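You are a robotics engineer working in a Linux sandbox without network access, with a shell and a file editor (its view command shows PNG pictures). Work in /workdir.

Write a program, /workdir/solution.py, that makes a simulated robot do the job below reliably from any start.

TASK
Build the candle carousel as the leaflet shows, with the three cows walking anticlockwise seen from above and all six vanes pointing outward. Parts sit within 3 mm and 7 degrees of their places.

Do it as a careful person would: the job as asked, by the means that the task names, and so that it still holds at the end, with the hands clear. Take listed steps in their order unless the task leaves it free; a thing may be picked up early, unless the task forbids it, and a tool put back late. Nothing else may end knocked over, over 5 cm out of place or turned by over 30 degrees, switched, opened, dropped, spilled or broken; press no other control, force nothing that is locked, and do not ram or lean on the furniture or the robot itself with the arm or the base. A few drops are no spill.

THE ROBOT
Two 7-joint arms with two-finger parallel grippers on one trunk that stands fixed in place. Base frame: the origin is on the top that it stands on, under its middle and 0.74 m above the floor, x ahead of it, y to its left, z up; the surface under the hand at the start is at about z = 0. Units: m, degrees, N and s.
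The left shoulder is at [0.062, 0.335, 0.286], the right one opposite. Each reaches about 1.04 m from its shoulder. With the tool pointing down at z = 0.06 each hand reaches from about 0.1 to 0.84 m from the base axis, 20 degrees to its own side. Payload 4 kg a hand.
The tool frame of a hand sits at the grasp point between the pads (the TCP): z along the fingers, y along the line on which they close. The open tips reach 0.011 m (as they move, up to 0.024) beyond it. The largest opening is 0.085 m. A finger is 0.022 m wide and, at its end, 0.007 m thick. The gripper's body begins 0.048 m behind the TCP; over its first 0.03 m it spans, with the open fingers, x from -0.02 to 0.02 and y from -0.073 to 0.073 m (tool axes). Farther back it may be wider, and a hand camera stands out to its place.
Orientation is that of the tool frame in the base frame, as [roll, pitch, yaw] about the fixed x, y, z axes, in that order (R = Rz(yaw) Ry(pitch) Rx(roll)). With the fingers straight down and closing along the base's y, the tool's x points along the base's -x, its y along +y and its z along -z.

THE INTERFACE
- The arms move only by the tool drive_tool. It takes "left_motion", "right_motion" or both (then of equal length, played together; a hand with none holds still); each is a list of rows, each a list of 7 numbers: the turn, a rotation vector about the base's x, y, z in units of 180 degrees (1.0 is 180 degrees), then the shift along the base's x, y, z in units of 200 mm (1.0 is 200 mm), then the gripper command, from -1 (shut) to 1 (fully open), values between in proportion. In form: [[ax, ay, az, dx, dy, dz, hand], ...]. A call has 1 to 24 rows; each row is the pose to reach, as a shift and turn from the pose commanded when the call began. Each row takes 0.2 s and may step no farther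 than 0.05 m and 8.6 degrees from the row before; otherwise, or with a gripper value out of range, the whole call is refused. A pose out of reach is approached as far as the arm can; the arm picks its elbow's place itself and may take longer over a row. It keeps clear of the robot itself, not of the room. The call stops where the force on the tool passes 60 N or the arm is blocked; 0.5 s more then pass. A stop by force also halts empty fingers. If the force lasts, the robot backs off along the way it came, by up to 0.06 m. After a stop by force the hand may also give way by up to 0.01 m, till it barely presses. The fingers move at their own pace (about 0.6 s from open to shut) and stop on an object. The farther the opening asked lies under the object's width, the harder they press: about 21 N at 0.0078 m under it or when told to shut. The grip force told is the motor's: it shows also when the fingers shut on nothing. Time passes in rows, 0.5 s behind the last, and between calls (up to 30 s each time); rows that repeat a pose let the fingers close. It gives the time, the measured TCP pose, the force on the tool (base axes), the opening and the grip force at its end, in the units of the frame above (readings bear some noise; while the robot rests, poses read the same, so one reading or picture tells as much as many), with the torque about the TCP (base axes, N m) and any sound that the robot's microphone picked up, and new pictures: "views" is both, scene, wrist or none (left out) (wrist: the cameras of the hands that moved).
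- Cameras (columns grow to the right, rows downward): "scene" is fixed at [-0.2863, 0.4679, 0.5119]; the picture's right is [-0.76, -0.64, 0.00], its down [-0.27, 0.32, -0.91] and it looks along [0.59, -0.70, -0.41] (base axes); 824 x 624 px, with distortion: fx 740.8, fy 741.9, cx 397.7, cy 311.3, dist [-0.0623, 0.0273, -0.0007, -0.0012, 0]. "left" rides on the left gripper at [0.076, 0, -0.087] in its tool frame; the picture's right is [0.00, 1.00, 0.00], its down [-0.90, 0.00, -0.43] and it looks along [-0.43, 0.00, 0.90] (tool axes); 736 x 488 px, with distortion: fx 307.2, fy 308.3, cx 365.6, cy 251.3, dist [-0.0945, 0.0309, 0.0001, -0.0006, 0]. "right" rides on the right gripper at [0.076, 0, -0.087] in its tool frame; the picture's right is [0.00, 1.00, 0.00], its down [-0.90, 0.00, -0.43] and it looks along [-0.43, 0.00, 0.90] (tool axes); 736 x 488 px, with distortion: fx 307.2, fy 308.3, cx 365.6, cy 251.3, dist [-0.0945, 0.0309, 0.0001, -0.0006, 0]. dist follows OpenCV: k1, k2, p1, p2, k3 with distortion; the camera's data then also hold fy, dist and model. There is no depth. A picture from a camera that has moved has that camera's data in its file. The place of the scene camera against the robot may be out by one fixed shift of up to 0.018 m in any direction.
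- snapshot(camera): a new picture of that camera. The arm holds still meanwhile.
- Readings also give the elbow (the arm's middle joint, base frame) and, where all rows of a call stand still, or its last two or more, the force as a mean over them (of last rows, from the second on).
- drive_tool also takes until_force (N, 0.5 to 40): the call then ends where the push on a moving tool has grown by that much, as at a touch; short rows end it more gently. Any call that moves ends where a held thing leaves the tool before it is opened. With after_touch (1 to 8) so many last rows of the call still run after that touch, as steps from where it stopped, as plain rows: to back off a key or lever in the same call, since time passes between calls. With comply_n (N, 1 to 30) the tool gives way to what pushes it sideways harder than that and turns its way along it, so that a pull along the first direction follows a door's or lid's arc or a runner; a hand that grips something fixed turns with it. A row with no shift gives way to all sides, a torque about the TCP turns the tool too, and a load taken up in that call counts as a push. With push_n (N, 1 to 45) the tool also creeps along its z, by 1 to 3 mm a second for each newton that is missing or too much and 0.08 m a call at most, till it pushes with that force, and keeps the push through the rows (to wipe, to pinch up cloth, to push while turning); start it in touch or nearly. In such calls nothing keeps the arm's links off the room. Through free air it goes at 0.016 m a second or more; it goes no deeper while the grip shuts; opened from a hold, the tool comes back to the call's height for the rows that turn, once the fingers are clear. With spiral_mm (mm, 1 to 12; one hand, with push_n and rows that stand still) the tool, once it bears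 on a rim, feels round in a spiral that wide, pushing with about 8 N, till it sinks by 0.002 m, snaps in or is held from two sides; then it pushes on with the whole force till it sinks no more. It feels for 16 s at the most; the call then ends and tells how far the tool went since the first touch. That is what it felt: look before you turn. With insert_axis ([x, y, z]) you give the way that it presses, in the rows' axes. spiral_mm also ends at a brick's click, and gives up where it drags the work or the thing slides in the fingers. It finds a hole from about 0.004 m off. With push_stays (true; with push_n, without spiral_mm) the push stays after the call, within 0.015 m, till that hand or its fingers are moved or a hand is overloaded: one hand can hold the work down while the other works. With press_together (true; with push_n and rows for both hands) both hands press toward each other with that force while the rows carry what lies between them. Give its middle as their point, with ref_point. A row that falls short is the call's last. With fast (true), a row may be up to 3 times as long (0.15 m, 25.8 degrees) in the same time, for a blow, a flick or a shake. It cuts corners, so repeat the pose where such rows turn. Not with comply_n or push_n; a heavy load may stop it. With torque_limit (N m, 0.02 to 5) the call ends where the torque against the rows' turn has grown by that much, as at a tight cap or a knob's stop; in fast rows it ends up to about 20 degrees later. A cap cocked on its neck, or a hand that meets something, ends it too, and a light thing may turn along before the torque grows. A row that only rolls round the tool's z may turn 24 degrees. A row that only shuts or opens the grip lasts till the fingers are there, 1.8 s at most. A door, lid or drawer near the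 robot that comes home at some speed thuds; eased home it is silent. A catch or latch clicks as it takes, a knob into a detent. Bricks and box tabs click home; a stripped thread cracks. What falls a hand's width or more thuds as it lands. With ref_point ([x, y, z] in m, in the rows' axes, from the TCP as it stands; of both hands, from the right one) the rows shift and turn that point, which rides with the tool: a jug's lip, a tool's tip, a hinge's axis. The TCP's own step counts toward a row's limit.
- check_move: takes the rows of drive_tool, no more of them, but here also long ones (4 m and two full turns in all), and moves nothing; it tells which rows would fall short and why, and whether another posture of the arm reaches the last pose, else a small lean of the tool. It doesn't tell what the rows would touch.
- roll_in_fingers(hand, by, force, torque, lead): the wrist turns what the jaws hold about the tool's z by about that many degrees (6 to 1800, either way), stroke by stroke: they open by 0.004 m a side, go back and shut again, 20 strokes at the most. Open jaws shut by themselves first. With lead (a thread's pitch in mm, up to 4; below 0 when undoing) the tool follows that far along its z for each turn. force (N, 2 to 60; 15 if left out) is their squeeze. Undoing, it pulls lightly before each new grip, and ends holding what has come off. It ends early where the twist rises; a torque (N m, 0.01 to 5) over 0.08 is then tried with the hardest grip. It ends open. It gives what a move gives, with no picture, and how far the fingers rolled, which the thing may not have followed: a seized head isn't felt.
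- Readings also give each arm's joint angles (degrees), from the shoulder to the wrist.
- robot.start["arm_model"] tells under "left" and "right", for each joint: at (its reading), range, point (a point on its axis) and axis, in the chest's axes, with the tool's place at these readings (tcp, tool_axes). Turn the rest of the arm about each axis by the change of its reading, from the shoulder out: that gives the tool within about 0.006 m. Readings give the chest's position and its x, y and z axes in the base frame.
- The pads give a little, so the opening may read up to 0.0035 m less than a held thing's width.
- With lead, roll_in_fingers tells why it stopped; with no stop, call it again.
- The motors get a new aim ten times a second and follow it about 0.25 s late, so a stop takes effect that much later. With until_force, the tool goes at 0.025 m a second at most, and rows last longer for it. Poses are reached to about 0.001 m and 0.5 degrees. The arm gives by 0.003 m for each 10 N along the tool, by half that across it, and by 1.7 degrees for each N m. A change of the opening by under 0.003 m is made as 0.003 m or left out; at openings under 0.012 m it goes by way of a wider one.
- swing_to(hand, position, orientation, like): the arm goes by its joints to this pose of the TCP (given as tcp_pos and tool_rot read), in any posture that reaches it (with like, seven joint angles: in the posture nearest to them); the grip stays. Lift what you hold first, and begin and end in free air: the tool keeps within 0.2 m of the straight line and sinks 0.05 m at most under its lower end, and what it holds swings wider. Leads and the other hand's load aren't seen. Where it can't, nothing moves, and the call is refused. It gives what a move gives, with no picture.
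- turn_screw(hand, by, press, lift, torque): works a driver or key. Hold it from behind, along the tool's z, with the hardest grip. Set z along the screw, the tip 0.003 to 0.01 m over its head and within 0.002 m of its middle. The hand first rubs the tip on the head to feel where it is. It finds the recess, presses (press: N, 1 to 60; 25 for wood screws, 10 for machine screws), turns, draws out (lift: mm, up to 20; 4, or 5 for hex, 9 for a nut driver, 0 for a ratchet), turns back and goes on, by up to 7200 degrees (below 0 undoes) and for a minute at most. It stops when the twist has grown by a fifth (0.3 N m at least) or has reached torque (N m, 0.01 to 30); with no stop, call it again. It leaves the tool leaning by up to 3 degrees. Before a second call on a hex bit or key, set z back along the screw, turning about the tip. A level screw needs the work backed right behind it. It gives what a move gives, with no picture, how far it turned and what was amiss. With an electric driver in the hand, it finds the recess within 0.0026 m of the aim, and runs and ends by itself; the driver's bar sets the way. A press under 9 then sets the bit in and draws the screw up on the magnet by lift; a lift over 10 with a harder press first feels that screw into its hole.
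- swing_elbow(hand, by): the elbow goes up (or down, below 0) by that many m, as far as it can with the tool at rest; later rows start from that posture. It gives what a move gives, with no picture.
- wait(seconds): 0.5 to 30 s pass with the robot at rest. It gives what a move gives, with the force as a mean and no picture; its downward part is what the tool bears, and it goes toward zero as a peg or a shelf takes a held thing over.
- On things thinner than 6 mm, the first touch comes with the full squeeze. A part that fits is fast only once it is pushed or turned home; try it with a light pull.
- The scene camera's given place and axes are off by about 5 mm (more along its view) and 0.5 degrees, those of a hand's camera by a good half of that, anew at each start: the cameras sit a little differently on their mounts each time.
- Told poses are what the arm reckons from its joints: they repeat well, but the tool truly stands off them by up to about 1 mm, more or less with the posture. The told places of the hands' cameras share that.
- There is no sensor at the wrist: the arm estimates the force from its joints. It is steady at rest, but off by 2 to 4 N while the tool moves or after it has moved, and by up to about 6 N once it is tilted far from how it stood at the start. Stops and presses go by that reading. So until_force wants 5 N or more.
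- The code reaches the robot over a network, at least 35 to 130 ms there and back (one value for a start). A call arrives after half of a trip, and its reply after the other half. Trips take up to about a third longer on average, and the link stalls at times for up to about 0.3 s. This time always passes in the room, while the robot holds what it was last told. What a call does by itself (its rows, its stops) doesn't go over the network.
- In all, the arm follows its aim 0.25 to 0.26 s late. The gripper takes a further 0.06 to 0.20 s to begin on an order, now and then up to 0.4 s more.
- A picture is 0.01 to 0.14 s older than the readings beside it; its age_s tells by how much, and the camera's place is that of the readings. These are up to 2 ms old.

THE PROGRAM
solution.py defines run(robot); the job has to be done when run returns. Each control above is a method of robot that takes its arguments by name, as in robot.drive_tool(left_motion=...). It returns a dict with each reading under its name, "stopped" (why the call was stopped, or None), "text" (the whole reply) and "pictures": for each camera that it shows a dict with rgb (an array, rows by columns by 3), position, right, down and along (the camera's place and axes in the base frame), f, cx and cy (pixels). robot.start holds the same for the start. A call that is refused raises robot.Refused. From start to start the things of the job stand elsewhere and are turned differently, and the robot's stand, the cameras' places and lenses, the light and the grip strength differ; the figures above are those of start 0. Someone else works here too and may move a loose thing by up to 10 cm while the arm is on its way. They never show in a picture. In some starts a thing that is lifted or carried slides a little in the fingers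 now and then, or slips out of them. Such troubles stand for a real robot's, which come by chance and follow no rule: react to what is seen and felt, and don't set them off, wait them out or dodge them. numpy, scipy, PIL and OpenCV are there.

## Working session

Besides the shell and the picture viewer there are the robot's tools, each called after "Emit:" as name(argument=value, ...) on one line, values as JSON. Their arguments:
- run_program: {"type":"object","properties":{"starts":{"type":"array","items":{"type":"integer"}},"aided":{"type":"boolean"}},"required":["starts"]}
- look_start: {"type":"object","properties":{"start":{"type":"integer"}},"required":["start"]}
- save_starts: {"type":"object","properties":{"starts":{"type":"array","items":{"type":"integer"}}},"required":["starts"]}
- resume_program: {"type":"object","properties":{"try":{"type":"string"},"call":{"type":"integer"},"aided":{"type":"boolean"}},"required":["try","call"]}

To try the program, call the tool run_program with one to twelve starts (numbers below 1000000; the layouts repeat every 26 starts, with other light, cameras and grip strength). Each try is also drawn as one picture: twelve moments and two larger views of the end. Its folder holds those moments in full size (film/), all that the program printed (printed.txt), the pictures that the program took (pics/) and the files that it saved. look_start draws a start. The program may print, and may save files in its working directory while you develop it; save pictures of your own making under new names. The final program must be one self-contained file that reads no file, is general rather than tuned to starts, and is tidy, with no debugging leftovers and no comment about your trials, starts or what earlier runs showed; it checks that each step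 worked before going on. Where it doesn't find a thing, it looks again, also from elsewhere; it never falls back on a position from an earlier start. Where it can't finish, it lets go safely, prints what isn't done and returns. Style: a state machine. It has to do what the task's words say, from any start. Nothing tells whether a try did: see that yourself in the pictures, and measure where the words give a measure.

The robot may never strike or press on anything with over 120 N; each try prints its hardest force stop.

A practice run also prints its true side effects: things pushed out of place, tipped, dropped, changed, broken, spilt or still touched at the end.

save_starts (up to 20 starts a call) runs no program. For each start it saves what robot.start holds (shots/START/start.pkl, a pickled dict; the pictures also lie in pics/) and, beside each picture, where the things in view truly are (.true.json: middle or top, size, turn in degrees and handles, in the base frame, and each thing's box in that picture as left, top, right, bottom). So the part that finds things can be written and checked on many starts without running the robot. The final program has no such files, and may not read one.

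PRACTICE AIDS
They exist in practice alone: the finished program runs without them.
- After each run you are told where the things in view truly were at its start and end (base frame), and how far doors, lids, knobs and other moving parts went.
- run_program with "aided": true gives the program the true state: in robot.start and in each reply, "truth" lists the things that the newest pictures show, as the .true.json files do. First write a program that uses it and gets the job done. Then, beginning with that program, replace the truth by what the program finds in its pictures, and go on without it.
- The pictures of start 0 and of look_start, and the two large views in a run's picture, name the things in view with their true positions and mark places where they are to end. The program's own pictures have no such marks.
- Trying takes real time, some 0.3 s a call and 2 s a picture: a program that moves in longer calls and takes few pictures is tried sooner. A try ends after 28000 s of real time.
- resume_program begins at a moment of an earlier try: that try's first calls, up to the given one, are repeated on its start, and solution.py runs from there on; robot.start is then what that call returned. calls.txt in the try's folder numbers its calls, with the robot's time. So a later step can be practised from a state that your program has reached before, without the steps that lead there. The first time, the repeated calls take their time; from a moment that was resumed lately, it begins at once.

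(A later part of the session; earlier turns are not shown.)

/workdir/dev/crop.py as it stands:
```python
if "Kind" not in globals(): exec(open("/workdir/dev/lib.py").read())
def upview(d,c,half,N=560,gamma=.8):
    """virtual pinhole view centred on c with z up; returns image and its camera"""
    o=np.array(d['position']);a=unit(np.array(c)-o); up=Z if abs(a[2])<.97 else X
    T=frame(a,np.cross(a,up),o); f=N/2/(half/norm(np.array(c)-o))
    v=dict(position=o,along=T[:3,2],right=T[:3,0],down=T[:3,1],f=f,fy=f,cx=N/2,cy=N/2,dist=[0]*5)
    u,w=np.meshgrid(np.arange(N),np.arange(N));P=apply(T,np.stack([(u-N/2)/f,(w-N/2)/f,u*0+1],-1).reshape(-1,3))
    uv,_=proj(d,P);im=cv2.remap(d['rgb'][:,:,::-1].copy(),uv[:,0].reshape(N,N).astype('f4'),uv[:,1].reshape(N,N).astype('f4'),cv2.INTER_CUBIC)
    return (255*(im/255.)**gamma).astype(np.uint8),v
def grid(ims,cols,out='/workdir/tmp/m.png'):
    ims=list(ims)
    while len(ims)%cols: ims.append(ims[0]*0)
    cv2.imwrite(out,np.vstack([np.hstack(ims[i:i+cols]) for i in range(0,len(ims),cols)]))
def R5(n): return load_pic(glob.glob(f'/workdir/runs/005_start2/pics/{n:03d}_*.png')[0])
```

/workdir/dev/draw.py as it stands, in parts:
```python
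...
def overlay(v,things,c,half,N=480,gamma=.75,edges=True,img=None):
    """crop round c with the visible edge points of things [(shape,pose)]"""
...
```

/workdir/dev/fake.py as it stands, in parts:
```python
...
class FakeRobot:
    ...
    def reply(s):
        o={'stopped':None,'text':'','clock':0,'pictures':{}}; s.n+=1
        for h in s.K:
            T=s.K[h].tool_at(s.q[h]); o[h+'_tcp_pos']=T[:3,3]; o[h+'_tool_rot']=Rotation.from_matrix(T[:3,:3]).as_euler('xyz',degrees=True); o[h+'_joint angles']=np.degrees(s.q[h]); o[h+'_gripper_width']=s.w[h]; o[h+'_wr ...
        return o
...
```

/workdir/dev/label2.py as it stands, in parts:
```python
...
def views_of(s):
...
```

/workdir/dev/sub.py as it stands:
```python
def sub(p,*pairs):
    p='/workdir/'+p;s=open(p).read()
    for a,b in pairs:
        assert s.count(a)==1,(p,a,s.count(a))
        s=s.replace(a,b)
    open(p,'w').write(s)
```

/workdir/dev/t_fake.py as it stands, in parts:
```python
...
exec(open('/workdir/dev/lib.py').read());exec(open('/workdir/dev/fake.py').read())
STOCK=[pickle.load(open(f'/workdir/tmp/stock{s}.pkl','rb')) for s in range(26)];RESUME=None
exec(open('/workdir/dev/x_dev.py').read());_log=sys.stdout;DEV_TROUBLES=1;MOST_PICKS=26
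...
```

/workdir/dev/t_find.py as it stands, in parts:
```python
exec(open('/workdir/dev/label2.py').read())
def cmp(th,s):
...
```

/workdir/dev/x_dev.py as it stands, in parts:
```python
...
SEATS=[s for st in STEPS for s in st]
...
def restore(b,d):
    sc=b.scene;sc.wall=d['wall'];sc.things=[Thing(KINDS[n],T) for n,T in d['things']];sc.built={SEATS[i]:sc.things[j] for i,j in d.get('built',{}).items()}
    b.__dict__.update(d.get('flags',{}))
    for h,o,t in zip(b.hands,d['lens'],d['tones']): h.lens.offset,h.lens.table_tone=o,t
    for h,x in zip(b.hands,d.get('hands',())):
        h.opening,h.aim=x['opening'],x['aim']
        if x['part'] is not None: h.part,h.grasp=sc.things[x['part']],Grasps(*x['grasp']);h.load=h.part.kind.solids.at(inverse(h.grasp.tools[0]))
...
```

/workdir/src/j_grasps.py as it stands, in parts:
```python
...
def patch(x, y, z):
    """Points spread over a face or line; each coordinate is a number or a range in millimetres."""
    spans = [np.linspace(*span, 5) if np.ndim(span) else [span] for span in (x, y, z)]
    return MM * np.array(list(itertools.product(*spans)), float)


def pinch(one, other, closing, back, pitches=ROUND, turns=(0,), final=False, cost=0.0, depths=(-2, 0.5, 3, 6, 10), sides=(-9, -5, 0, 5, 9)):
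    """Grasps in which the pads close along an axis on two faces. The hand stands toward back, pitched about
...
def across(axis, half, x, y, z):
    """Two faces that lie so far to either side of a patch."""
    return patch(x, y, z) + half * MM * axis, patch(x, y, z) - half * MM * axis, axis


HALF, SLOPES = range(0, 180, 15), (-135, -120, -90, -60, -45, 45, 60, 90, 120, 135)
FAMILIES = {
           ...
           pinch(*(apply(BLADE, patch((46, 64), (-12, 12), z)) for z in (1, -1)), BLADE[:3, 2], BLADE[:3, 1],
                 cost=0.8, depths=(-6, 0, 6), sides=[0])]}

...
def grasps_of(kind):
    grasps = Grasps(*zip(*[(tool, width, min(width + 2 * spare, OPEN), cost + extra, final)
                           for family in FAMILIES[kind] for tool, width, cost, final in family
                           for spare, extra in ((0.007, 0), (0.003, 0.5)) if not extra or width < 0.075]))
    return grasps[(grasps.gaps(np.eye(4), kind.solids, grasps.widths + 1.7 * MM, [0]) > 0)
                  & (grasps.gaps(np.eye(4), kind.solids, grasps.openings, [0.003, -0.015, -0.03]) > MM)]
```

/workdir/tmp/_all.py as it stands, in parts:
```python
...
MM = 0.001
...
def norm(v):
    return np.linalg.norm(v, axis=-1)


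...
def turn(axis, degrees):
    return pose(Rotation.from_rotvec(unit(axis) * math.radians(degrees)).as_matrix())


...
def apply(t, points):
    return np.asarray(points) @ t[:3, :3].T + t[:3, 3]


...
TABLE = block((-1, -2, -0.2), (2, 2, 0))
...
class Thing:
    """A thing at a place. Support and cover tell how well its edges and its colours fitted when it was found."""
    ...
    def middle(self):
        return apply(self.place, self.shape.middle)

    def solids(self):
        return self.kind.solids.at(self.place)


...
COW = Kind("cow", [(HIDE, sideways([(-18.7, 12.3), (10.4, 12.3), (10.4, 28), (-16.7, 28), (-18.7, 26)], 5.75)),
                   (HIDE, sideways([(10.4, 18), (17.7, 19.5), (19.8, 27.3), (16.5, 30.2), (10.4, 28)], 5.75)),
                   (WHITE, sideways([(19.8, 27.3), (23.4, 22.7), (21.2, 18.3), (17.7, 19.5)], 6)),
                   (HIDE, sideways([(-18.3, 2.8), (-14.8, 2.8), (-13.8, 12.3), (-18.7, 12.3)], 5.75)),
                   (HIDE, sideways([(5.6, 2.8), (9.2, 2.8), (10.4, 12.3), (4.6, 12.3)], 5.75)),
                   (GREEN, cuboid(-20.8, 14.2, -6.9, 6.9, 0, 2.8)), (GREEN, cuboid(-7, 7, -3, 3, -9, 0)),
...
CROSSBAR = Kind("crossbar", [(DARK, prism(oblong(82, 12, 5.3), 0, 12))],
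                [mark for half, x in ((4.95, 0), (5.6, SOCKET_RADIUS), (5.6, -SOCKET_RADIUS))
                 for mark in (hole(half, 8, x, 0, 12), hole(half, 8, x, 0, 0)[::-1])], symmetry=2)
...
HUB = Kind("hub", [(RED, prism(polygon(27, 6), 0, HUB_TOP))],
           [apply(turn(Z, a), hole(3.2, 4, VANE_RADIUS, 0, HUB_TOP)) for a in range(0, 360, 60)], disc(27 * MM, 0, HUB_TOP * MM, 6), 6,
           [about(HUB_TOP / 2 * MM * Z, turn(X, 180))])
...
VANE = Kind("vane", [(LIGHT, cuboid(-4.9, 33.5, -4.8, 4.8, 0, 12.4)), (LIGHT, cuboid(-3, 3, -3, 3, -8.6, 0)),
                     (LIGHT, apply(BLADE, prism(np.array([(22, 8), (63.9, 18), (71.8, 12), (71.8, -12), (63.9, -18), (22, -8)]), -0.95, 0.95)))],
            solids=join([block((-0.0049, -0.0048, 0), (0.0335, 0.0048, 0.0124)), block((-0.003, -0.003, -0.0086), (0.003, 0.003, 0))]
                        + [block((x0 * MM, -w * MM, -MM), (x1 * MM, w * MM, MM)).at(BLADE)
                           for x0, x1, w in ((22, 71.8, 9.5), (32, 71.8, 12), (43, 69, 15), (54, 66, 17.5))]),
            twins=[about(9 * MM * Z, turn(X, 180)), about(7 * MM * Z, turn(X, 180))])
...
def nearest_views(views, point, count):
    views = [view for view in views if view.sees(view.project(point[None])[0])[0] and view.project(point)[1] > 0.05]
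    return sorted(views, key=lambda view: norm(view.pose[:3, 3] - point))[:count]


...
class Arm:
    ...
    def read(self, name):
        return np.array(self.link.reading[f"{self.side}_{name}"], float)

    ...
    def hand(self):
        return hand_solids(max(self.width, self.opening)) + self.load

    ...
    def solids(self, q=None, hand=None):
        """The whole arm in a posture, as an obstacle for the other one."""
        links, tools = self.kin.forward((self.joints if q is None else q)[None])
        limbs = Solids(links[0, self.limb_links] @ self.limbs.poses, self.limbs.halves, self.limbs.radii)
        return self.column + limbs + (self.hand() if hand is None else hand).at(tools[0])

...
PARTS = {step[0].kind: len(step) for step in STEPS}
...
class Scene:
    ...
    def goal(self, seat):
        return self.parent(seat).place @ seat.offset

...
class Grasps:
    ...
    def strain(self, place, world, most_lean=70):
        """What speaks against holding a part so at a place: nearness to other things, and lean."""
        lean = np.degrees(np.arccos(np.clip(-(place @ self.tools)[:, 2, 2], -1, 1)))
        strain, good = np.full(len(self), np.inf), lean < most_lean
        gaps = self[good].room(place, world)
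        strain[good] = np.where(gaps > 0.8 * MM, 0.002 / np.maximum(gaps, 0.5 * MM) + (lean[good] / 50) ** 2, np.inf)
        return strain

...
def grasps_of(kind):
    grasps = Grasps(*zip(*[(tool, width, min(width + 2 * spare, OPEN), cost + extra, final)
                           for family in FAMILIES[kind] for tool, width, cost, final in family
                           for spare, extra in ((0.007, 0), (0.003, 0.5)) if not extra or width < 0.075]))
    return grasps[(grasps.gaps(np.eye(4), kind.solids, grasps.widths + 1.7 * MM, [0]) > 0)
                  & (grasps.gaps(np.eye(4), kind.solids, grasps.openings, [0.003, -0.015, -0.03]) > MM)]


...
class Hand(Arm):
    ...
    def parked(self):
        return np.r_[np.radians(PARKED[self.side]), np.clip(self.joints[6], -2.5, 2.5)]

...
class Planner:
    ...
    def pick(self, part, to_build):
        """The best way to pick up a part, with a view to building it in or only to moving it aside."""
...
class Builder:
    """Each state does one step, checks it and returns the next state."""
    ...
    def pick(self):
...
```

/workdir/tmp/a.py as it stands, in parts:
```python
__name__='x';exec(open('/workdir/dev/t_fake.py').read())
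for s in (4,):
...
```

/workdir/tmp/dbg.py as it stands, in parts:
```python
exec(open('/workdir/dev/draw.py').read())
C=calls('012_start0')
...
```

View /workdir/tmp/lay0.png

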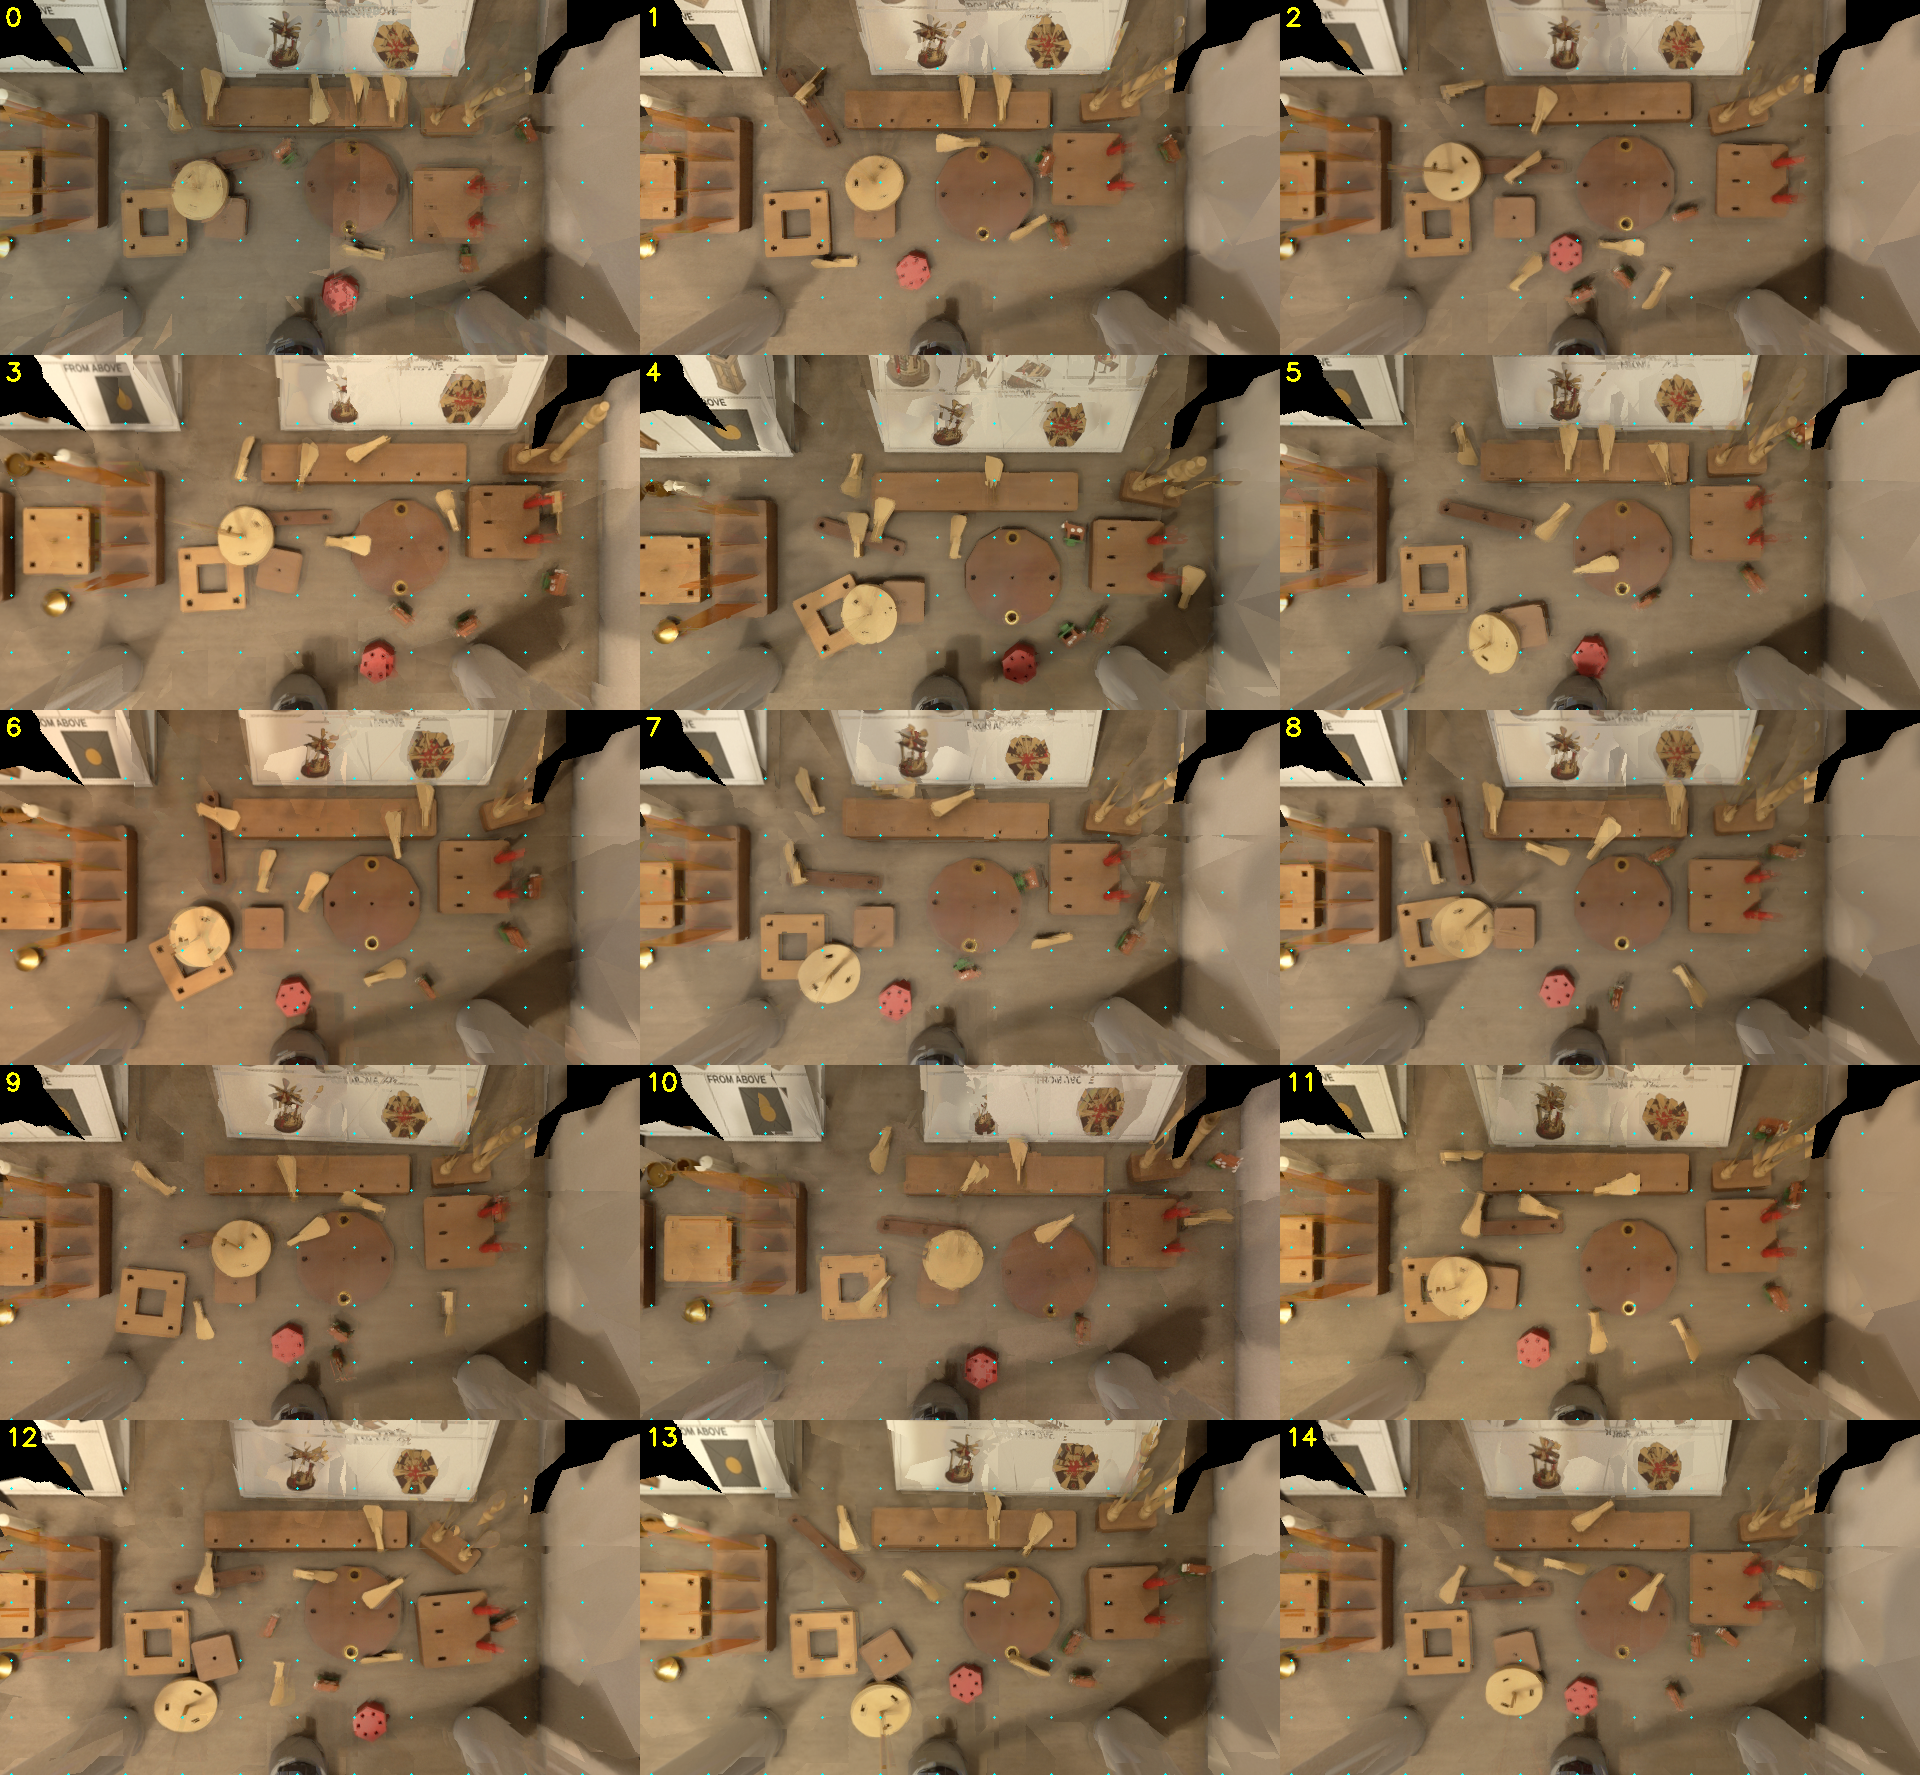

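```bash
cd /workdir && export OPENBLAS_NUM_THREADS=1 && cat > dev/t_hard.py <<'E'
__name__='x';exec(open('/workdir/dev/t_fake.py').read())
def fresh(s):
    b=_B[0]=Builder(FakeRobot(s));restore(b,STOCK[s])
    for h in b.hands: b.link.robot.q[h.side]=h.parked()
    b.link.reading.update(b.link.robot.reply());return b
if sys.argv[0].endswith('t_hard.py'):
  for s in map(int,sys.argv[1:]):
    b=fresh(s);sc=b.scene;allt=list(sc.things);fixed=[t for t in allt if t.kind not in PARTS];out=[]
    car=[];sc.things=list(fixed)
    for seat in SEATS: sc.things.append(Thing(seat.kind,sc.goal(seat)));car.append(sc.things[-1])
    for p in [t for t in allt if t.kind in PARTS]:
        sc.things=fixed+[p];a=b.planner.pick(p,False)
        last=[k for k,t in enumerate(car) if t.kind is p.kind][-1]
        sc.things=fixed+[p]+car[:last];c=b.planner.pick(p,False) if p.kind in (COW,VANE,HUB,CROSSBAR) else a
        if not a or a.cost>4 or not c: out.append(f"{p.kind.name}({p.middle[0]*1e3:.0f},{p.middle[1]*1e3:.0f},{p.middle[2]*1e3:.0f}){'XXX' if not a else f'{a.cost:.1f}'}{'' if c else 'd'}")
    print(s,f'wall {sc.wall*1e3:.0f}',*out,flush=True)
E
(timeout 560 python3 dev/t_hard.py $(seq 0 12) > tmp/h0.txt & timeout 560 python3 dev/t_hard.py $(seq 13 25) > tmp/h1.txt; wait); cat tmp/h0.txt tmp/h1.txt
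```

```text
0 wall -443
1 wall -443 vane(223,-159,10)2.2d
2 wall -443 vane(187,-76,8)2.2d
3 wall -545 vane(351,-269,9)2.2d
4 wall -497 vane(212,-445,8)XXXd
5 wall -443
6 wall -494
7 wall -440
8 wall -440 vane(374,55,7)XXXd
9 wall -443 vane(378,-113,11)2.9d
10 wall -542 vane(353,-481,10)XXXd
11 wall -440 candle(352,-327,40)XXXd vane(373,68,7)XXXd
12 wall -443 vane(203,-148,10)3.2d
13 wall -494 vane(189,-160,18)1.3d
14 wall -443 vane(351,-393,7)XXXd
15 wall -440
16 wall -443 candle(296,-300,40)XXXd vane(384,-120,18)XXXd
17 wall -443 vane(344,-18,10)2.5d
18 wall -440
19 wall -542
20 wall -443
21 wall -443 vane(362,-155,9)XXXd
22 wall -440 vane(160,-121,9)1.9d
23 wall -545 vane(207,-359,7)1.8d
24 wall -440 vane(383,-83,9)4.3
25 wall -443 vane(208,-179,8)2.3d vane(228,24,9)2.7d
```

```bash
cd /workdir && export OPENBLAS_NUM_THREADS=1 && cat dev/label2.py && cat > tmp/a.py <<'E'
exec(open('/workdir/dev/label2.py').read())
if 'overlay' not in globals(): exec(open('/workdir/dev/draw.py').read())
K={k.name:k for k in list(globals().values()) if isinstance(k,Kind)};ims=[]
for s,c in ((4,(212,-445,8)),(8,(374,55,7)),(10,(353,-481,10)),(11,(373,68,7)),(14,(351,-393,7)),(16,(384,-120,18)),(21,(362,-155,9)),(24,(383,-83,9))):
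    d=pickle.load(open(f'/workdir/tmp/stock{s}.pkl','rb'));th=[Thing(K[n],T) for n,T in d['things']];c=np.array(c)*MM
    p=min(th,key=lambda t:norm(t.middle-c));vs=views_of(s)
    for l,o in zip((vs[0].lens,vs[-1].lens),d['lens']): l.offset=o
    v=nearest_views(vs,c,1)[0];im=overlay(v,[(p.shape,p.place)],c,.08,400);cv2.putText(im,str(s),(5,18),0,.6,(0,255,255),2);ims.append(im)
    g=grasps_of(VANE);sc=Scene();sc.wall=d['wall'];sc.things=[t for t in th if t.kind not in PARTS]
    print(s,p.place[2,:3].round(2),p.place[:2,0].round(2),'free',np.isfinite(g.strain(p.place,TABLE)).sum(),'here',np.isfinite(g.strain(p.place,sc.solids())).sum())
grid(ims,4)
E
python3 tmp/a.py
```

```text
exec(open('/workdir/dev/label.py').read())
def views_of(s):
    L={};vs=[]
    for f in survey_files(s):
        d=load_pic(f);side=f.split('_')[-1][:-4]
        if side not in L: L[side]=Lens(d)
        vs.append(View(L[side],d,(finger_solids(.085).grown(.002)+PALM.only([1])).at(pic_pose(d)@inverse(CAMERA))))
    for l in L.values(): l.table_tone=table_tone([v for v in vs if v.lens is l])
    return vs
4 [-0.13 -0.72  0.68] [ 0.9  -0.41] free 15 here 2
8 [-0.12 -0.74  0.66] [-0.39 -0.91] free 17 here 0
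10 [ 0.09 -0.96  0.25] [ 0.02 -1.  ] free 120 here 11
11 [-0.13 -0.72  0.68] [0.36 0.92] free 15 here 0
14 [-0.13 -0.73  0.67] [-0.33 -0.93] free 15 here 0
16 [ 0.15 -0.53  0.83] [0.84 0.52] free 286 here 0
21 [ 0.    0.29 -0.96] [-0.78 -0.63] free 47 here 0
24 [ 0.01  0.28 -0.96] [-0.13 -0.99] free 51 here 4
```

View /workdir/tmp/m.png

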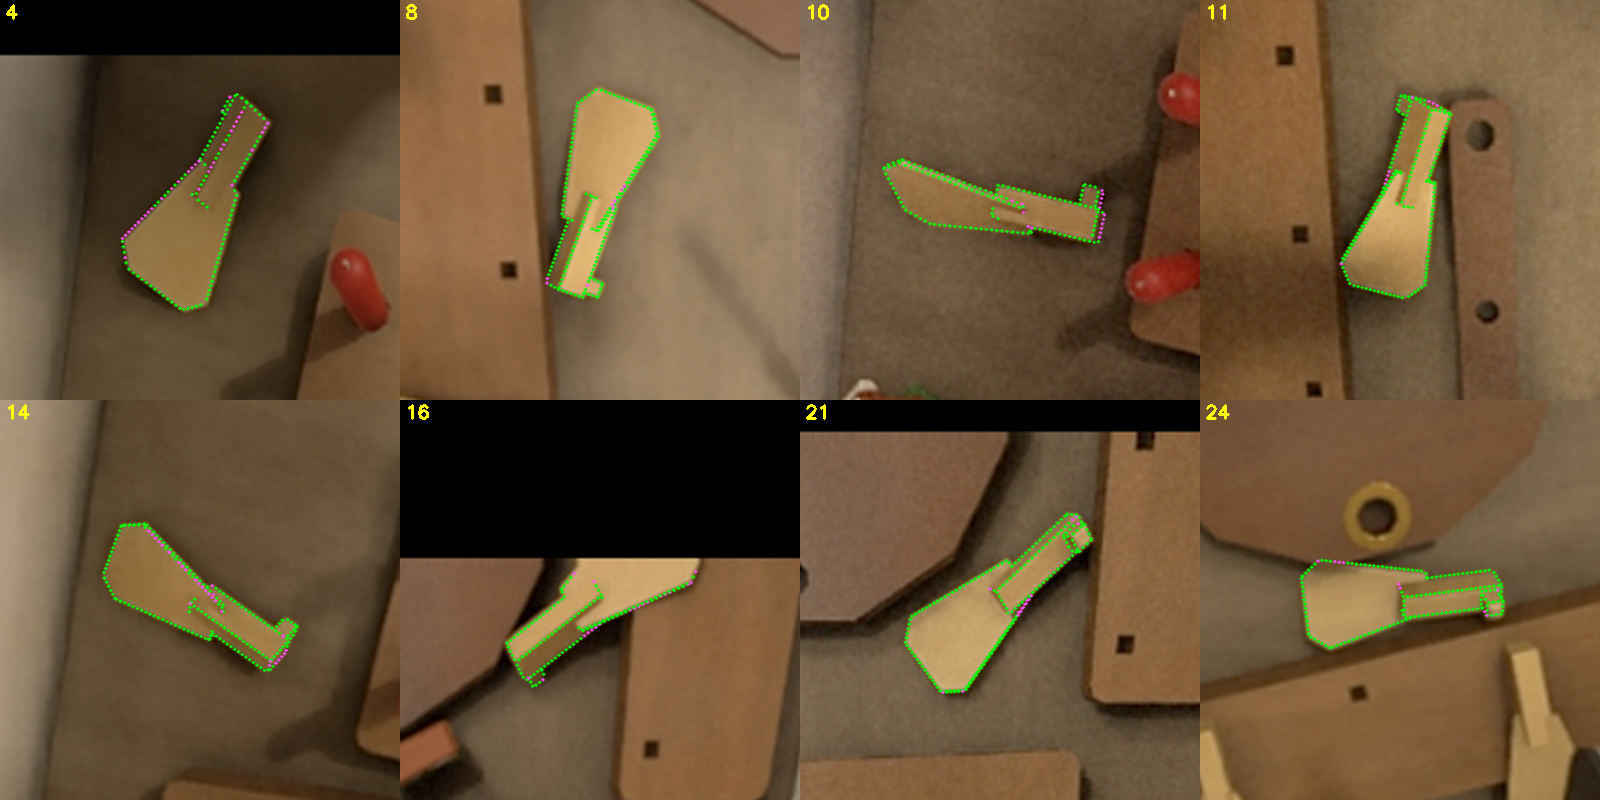

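```bash
cd /workdir && export OPENBLAS_NUM_THREADS=1 && python3 - <<'E'
exec(open('dev/sub.py').read())
sub('src/j_grasps.py',
('''HALF, SLOPES =''','''def root_edges(degrees):
    """The two long edges of a vane's root that the pads meet when they close at this roll, and the direction of the hand."""
    closing = apply(turn(X, degrees), Y)
    corner = np.sign(closing) * [0, 4.8, 6.2]
    return *(patch((4, 20), sign * corner[1], 6.2 + sign * corner[2]) for sign in (1, -1)), closing, np.cross(X, closing)


HALF, SLOPES ='''),
('''                 cost=0.8, depths=(-6, 0, 6), sides=[0])]}''','''                 cost=0.8, depths=(-6, 0, 6), sides=[0]),
           pinch(*across(Y, 4.8, (16, 32), 0, (1, 5)), -Z, range(-45, 46, 15), cost=1, depths=(1, 2.5), sides=(-4, 0, 4))]
    + [pinch(*root_edges(roll), [side + pitch for side in (0, 180) for pitch in (-45, -25, -10, 0, 10, 25, 45)],
             cost=1.2 if roll == 52 else 1.8, depths=(3.5, 6), sides=(-4, 0, 4)) for roll in (18, 35, 52, 72, 110, 128, 155)]}'''),
('''for spare, extra in ((0.007, 0), (0.003, 0.5)) if''','''for spare, extra in ((0.007, 0), (0.003, 0.5), (0.002, 1.2))[:2 + (kind is VANE)] if'''))
E
cat > tmp/a.py <<'E'
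exec(open('/workdir/dev/lib.py').read())
for k in PARTS:
    t=time.time();g=grasps_of(k);print(k.name,len(g),dict(collections.Counter((g.widths*1e3).round(1).tolist())),round(time.time()-t,1))
E
python3 tmp/a.py; (timeout 560 python3 dev/t_hard.py 4 8 10 11 > tmp/h0.txt & timeout 560 python3 dev/t_hard.py 14 16 21 24 > tmp/h1.txt; wait); cat tmp/h0.txt tmp/h1.txt
```

```text
platter 432 {8.0: 432} 0.1
cow 2344 {42.1: 1140, 12.0: 480, 35.0: 620, 13.8: 72, 37.0: 32} 0.4
pillar 2032 {18.0: 240, 14.0: 1792} 0.4
candle 2064 {14.0: 2064} 0.2
crossbar 1136 {24.0: 816, 12.0: 320} 0.0
hub 2688 {54.0: 2592, 25.0: 96} 0.2
vane 3349 {9.6: 1134, 76.7: 818, 21.0: 678, 12.4: 19, 6.0: 54, 2.0: 324, 13.0: 34, 15.0: 14, 15.7: 160, 14.9: 62, 13.9: 52} 0.6
4 wall -497 vane(212,-445,8)XXXd
8 wall -440 vane(374,55,7)XXXd
10 wall -542 vane(353,-481,10)5.3
11 wall -440 candle(352,-327,40)XXXd
14 wall -443
16 wall -443 candle(296,-300,40)XXXd vane(384,-120,18)XXXd
21 wall -443
24 wall -440 vane(383,-83,9)4.3
```

```bash
cd /workdir && export OPENBLAS_NUM_THREADS=1 && python3 - <<'E'
exec(open('dev/sub.py').read())
sub('src/j_grasps.py',("patch((4, 20), sign","patch((1, 19), sign"),("depths=(3.5, 6), sides=(-4, 0, 4)) for roll","depths=(3, 5, 7), sides=(-8, -4, 0, 4, 8)) for roll"),
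("(-45, -25, -10, 0, 10, 25, 45)]","range(-45, 46, 15)]"))
E
python3 tmp/a.py | tail -1; (timeout 560 python3 dev/t_hard.py 4 8 10 > tmp/h0.txt & timeout 560 python3 dev/t_hard.py 16 24 > tmp/h1.txt; wait); cat tmp/h0.txt tmp/h1.txt
```

```text
vane 3798 {9.6: 1134, 76.7: 818, 21.0: 678, 12.4: 19, 6.0: 54, 2.0: 324, 13.0: 82, 15.0: 41, 15.7: 414, 14.8: 2, 14.9: 126, 13.9: 106} 1.0
4 wall -497 vane(212,-445,8)XXXd
8 wall -440 vane(374,55,7)XXXd
10 wall -542 vane(353,-481,10)5.3
16 wall -443 candle(296,-300,40)XXXd vane(384,-120,18)XXXd
24 wall -440 vane(383,-83,9)4.3
```

```bash
cd /workdir && wc -l src/*.py dev/*.py
```

```text
   115 src/a_geometry.py
   133 src/b_solids.py
   144 src/c_shapes.py
    99 src/d_parts.py
   202 src/e_vision.py
   200 src/f_colour.py
   182 src/f_find.py
    91 src/g_kinematics.py
   239 src/h_arm.py
   156 src/i_scene.py
   145 src/j_grasps.py
   114 src/k_hand.py
   246 src/l_plan.py
   285 src/m_build.py
    37 dev/base0.py
    17 dev/build.py
    14 dev/crop.py
    31 dev/dims.py
    57 dev/dimshapes.py
    39 dev/draw.py
    29 dev/fake.py
    18 dev/gmm.py
    22 dev/label.py
     9 dev/label2.py
    29 dev/lib.py
    12 dev/mont.py
   143 dev/old_grasps.py
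     6 dev/sub.py
    26 dev/t_fake.py
    18 dev/t_find.py
    16 dev/t_hard.py
     5 dev/t_key.py
    18 dev/t_seats.py
     7 dev/t_tones.py
    42 dev/x_close.py
   101 dev/x_dev.py
    18 dev/x_fine.py
    25 dev/x_survey.py
     3 dev/x_where.py
  3093 total
```

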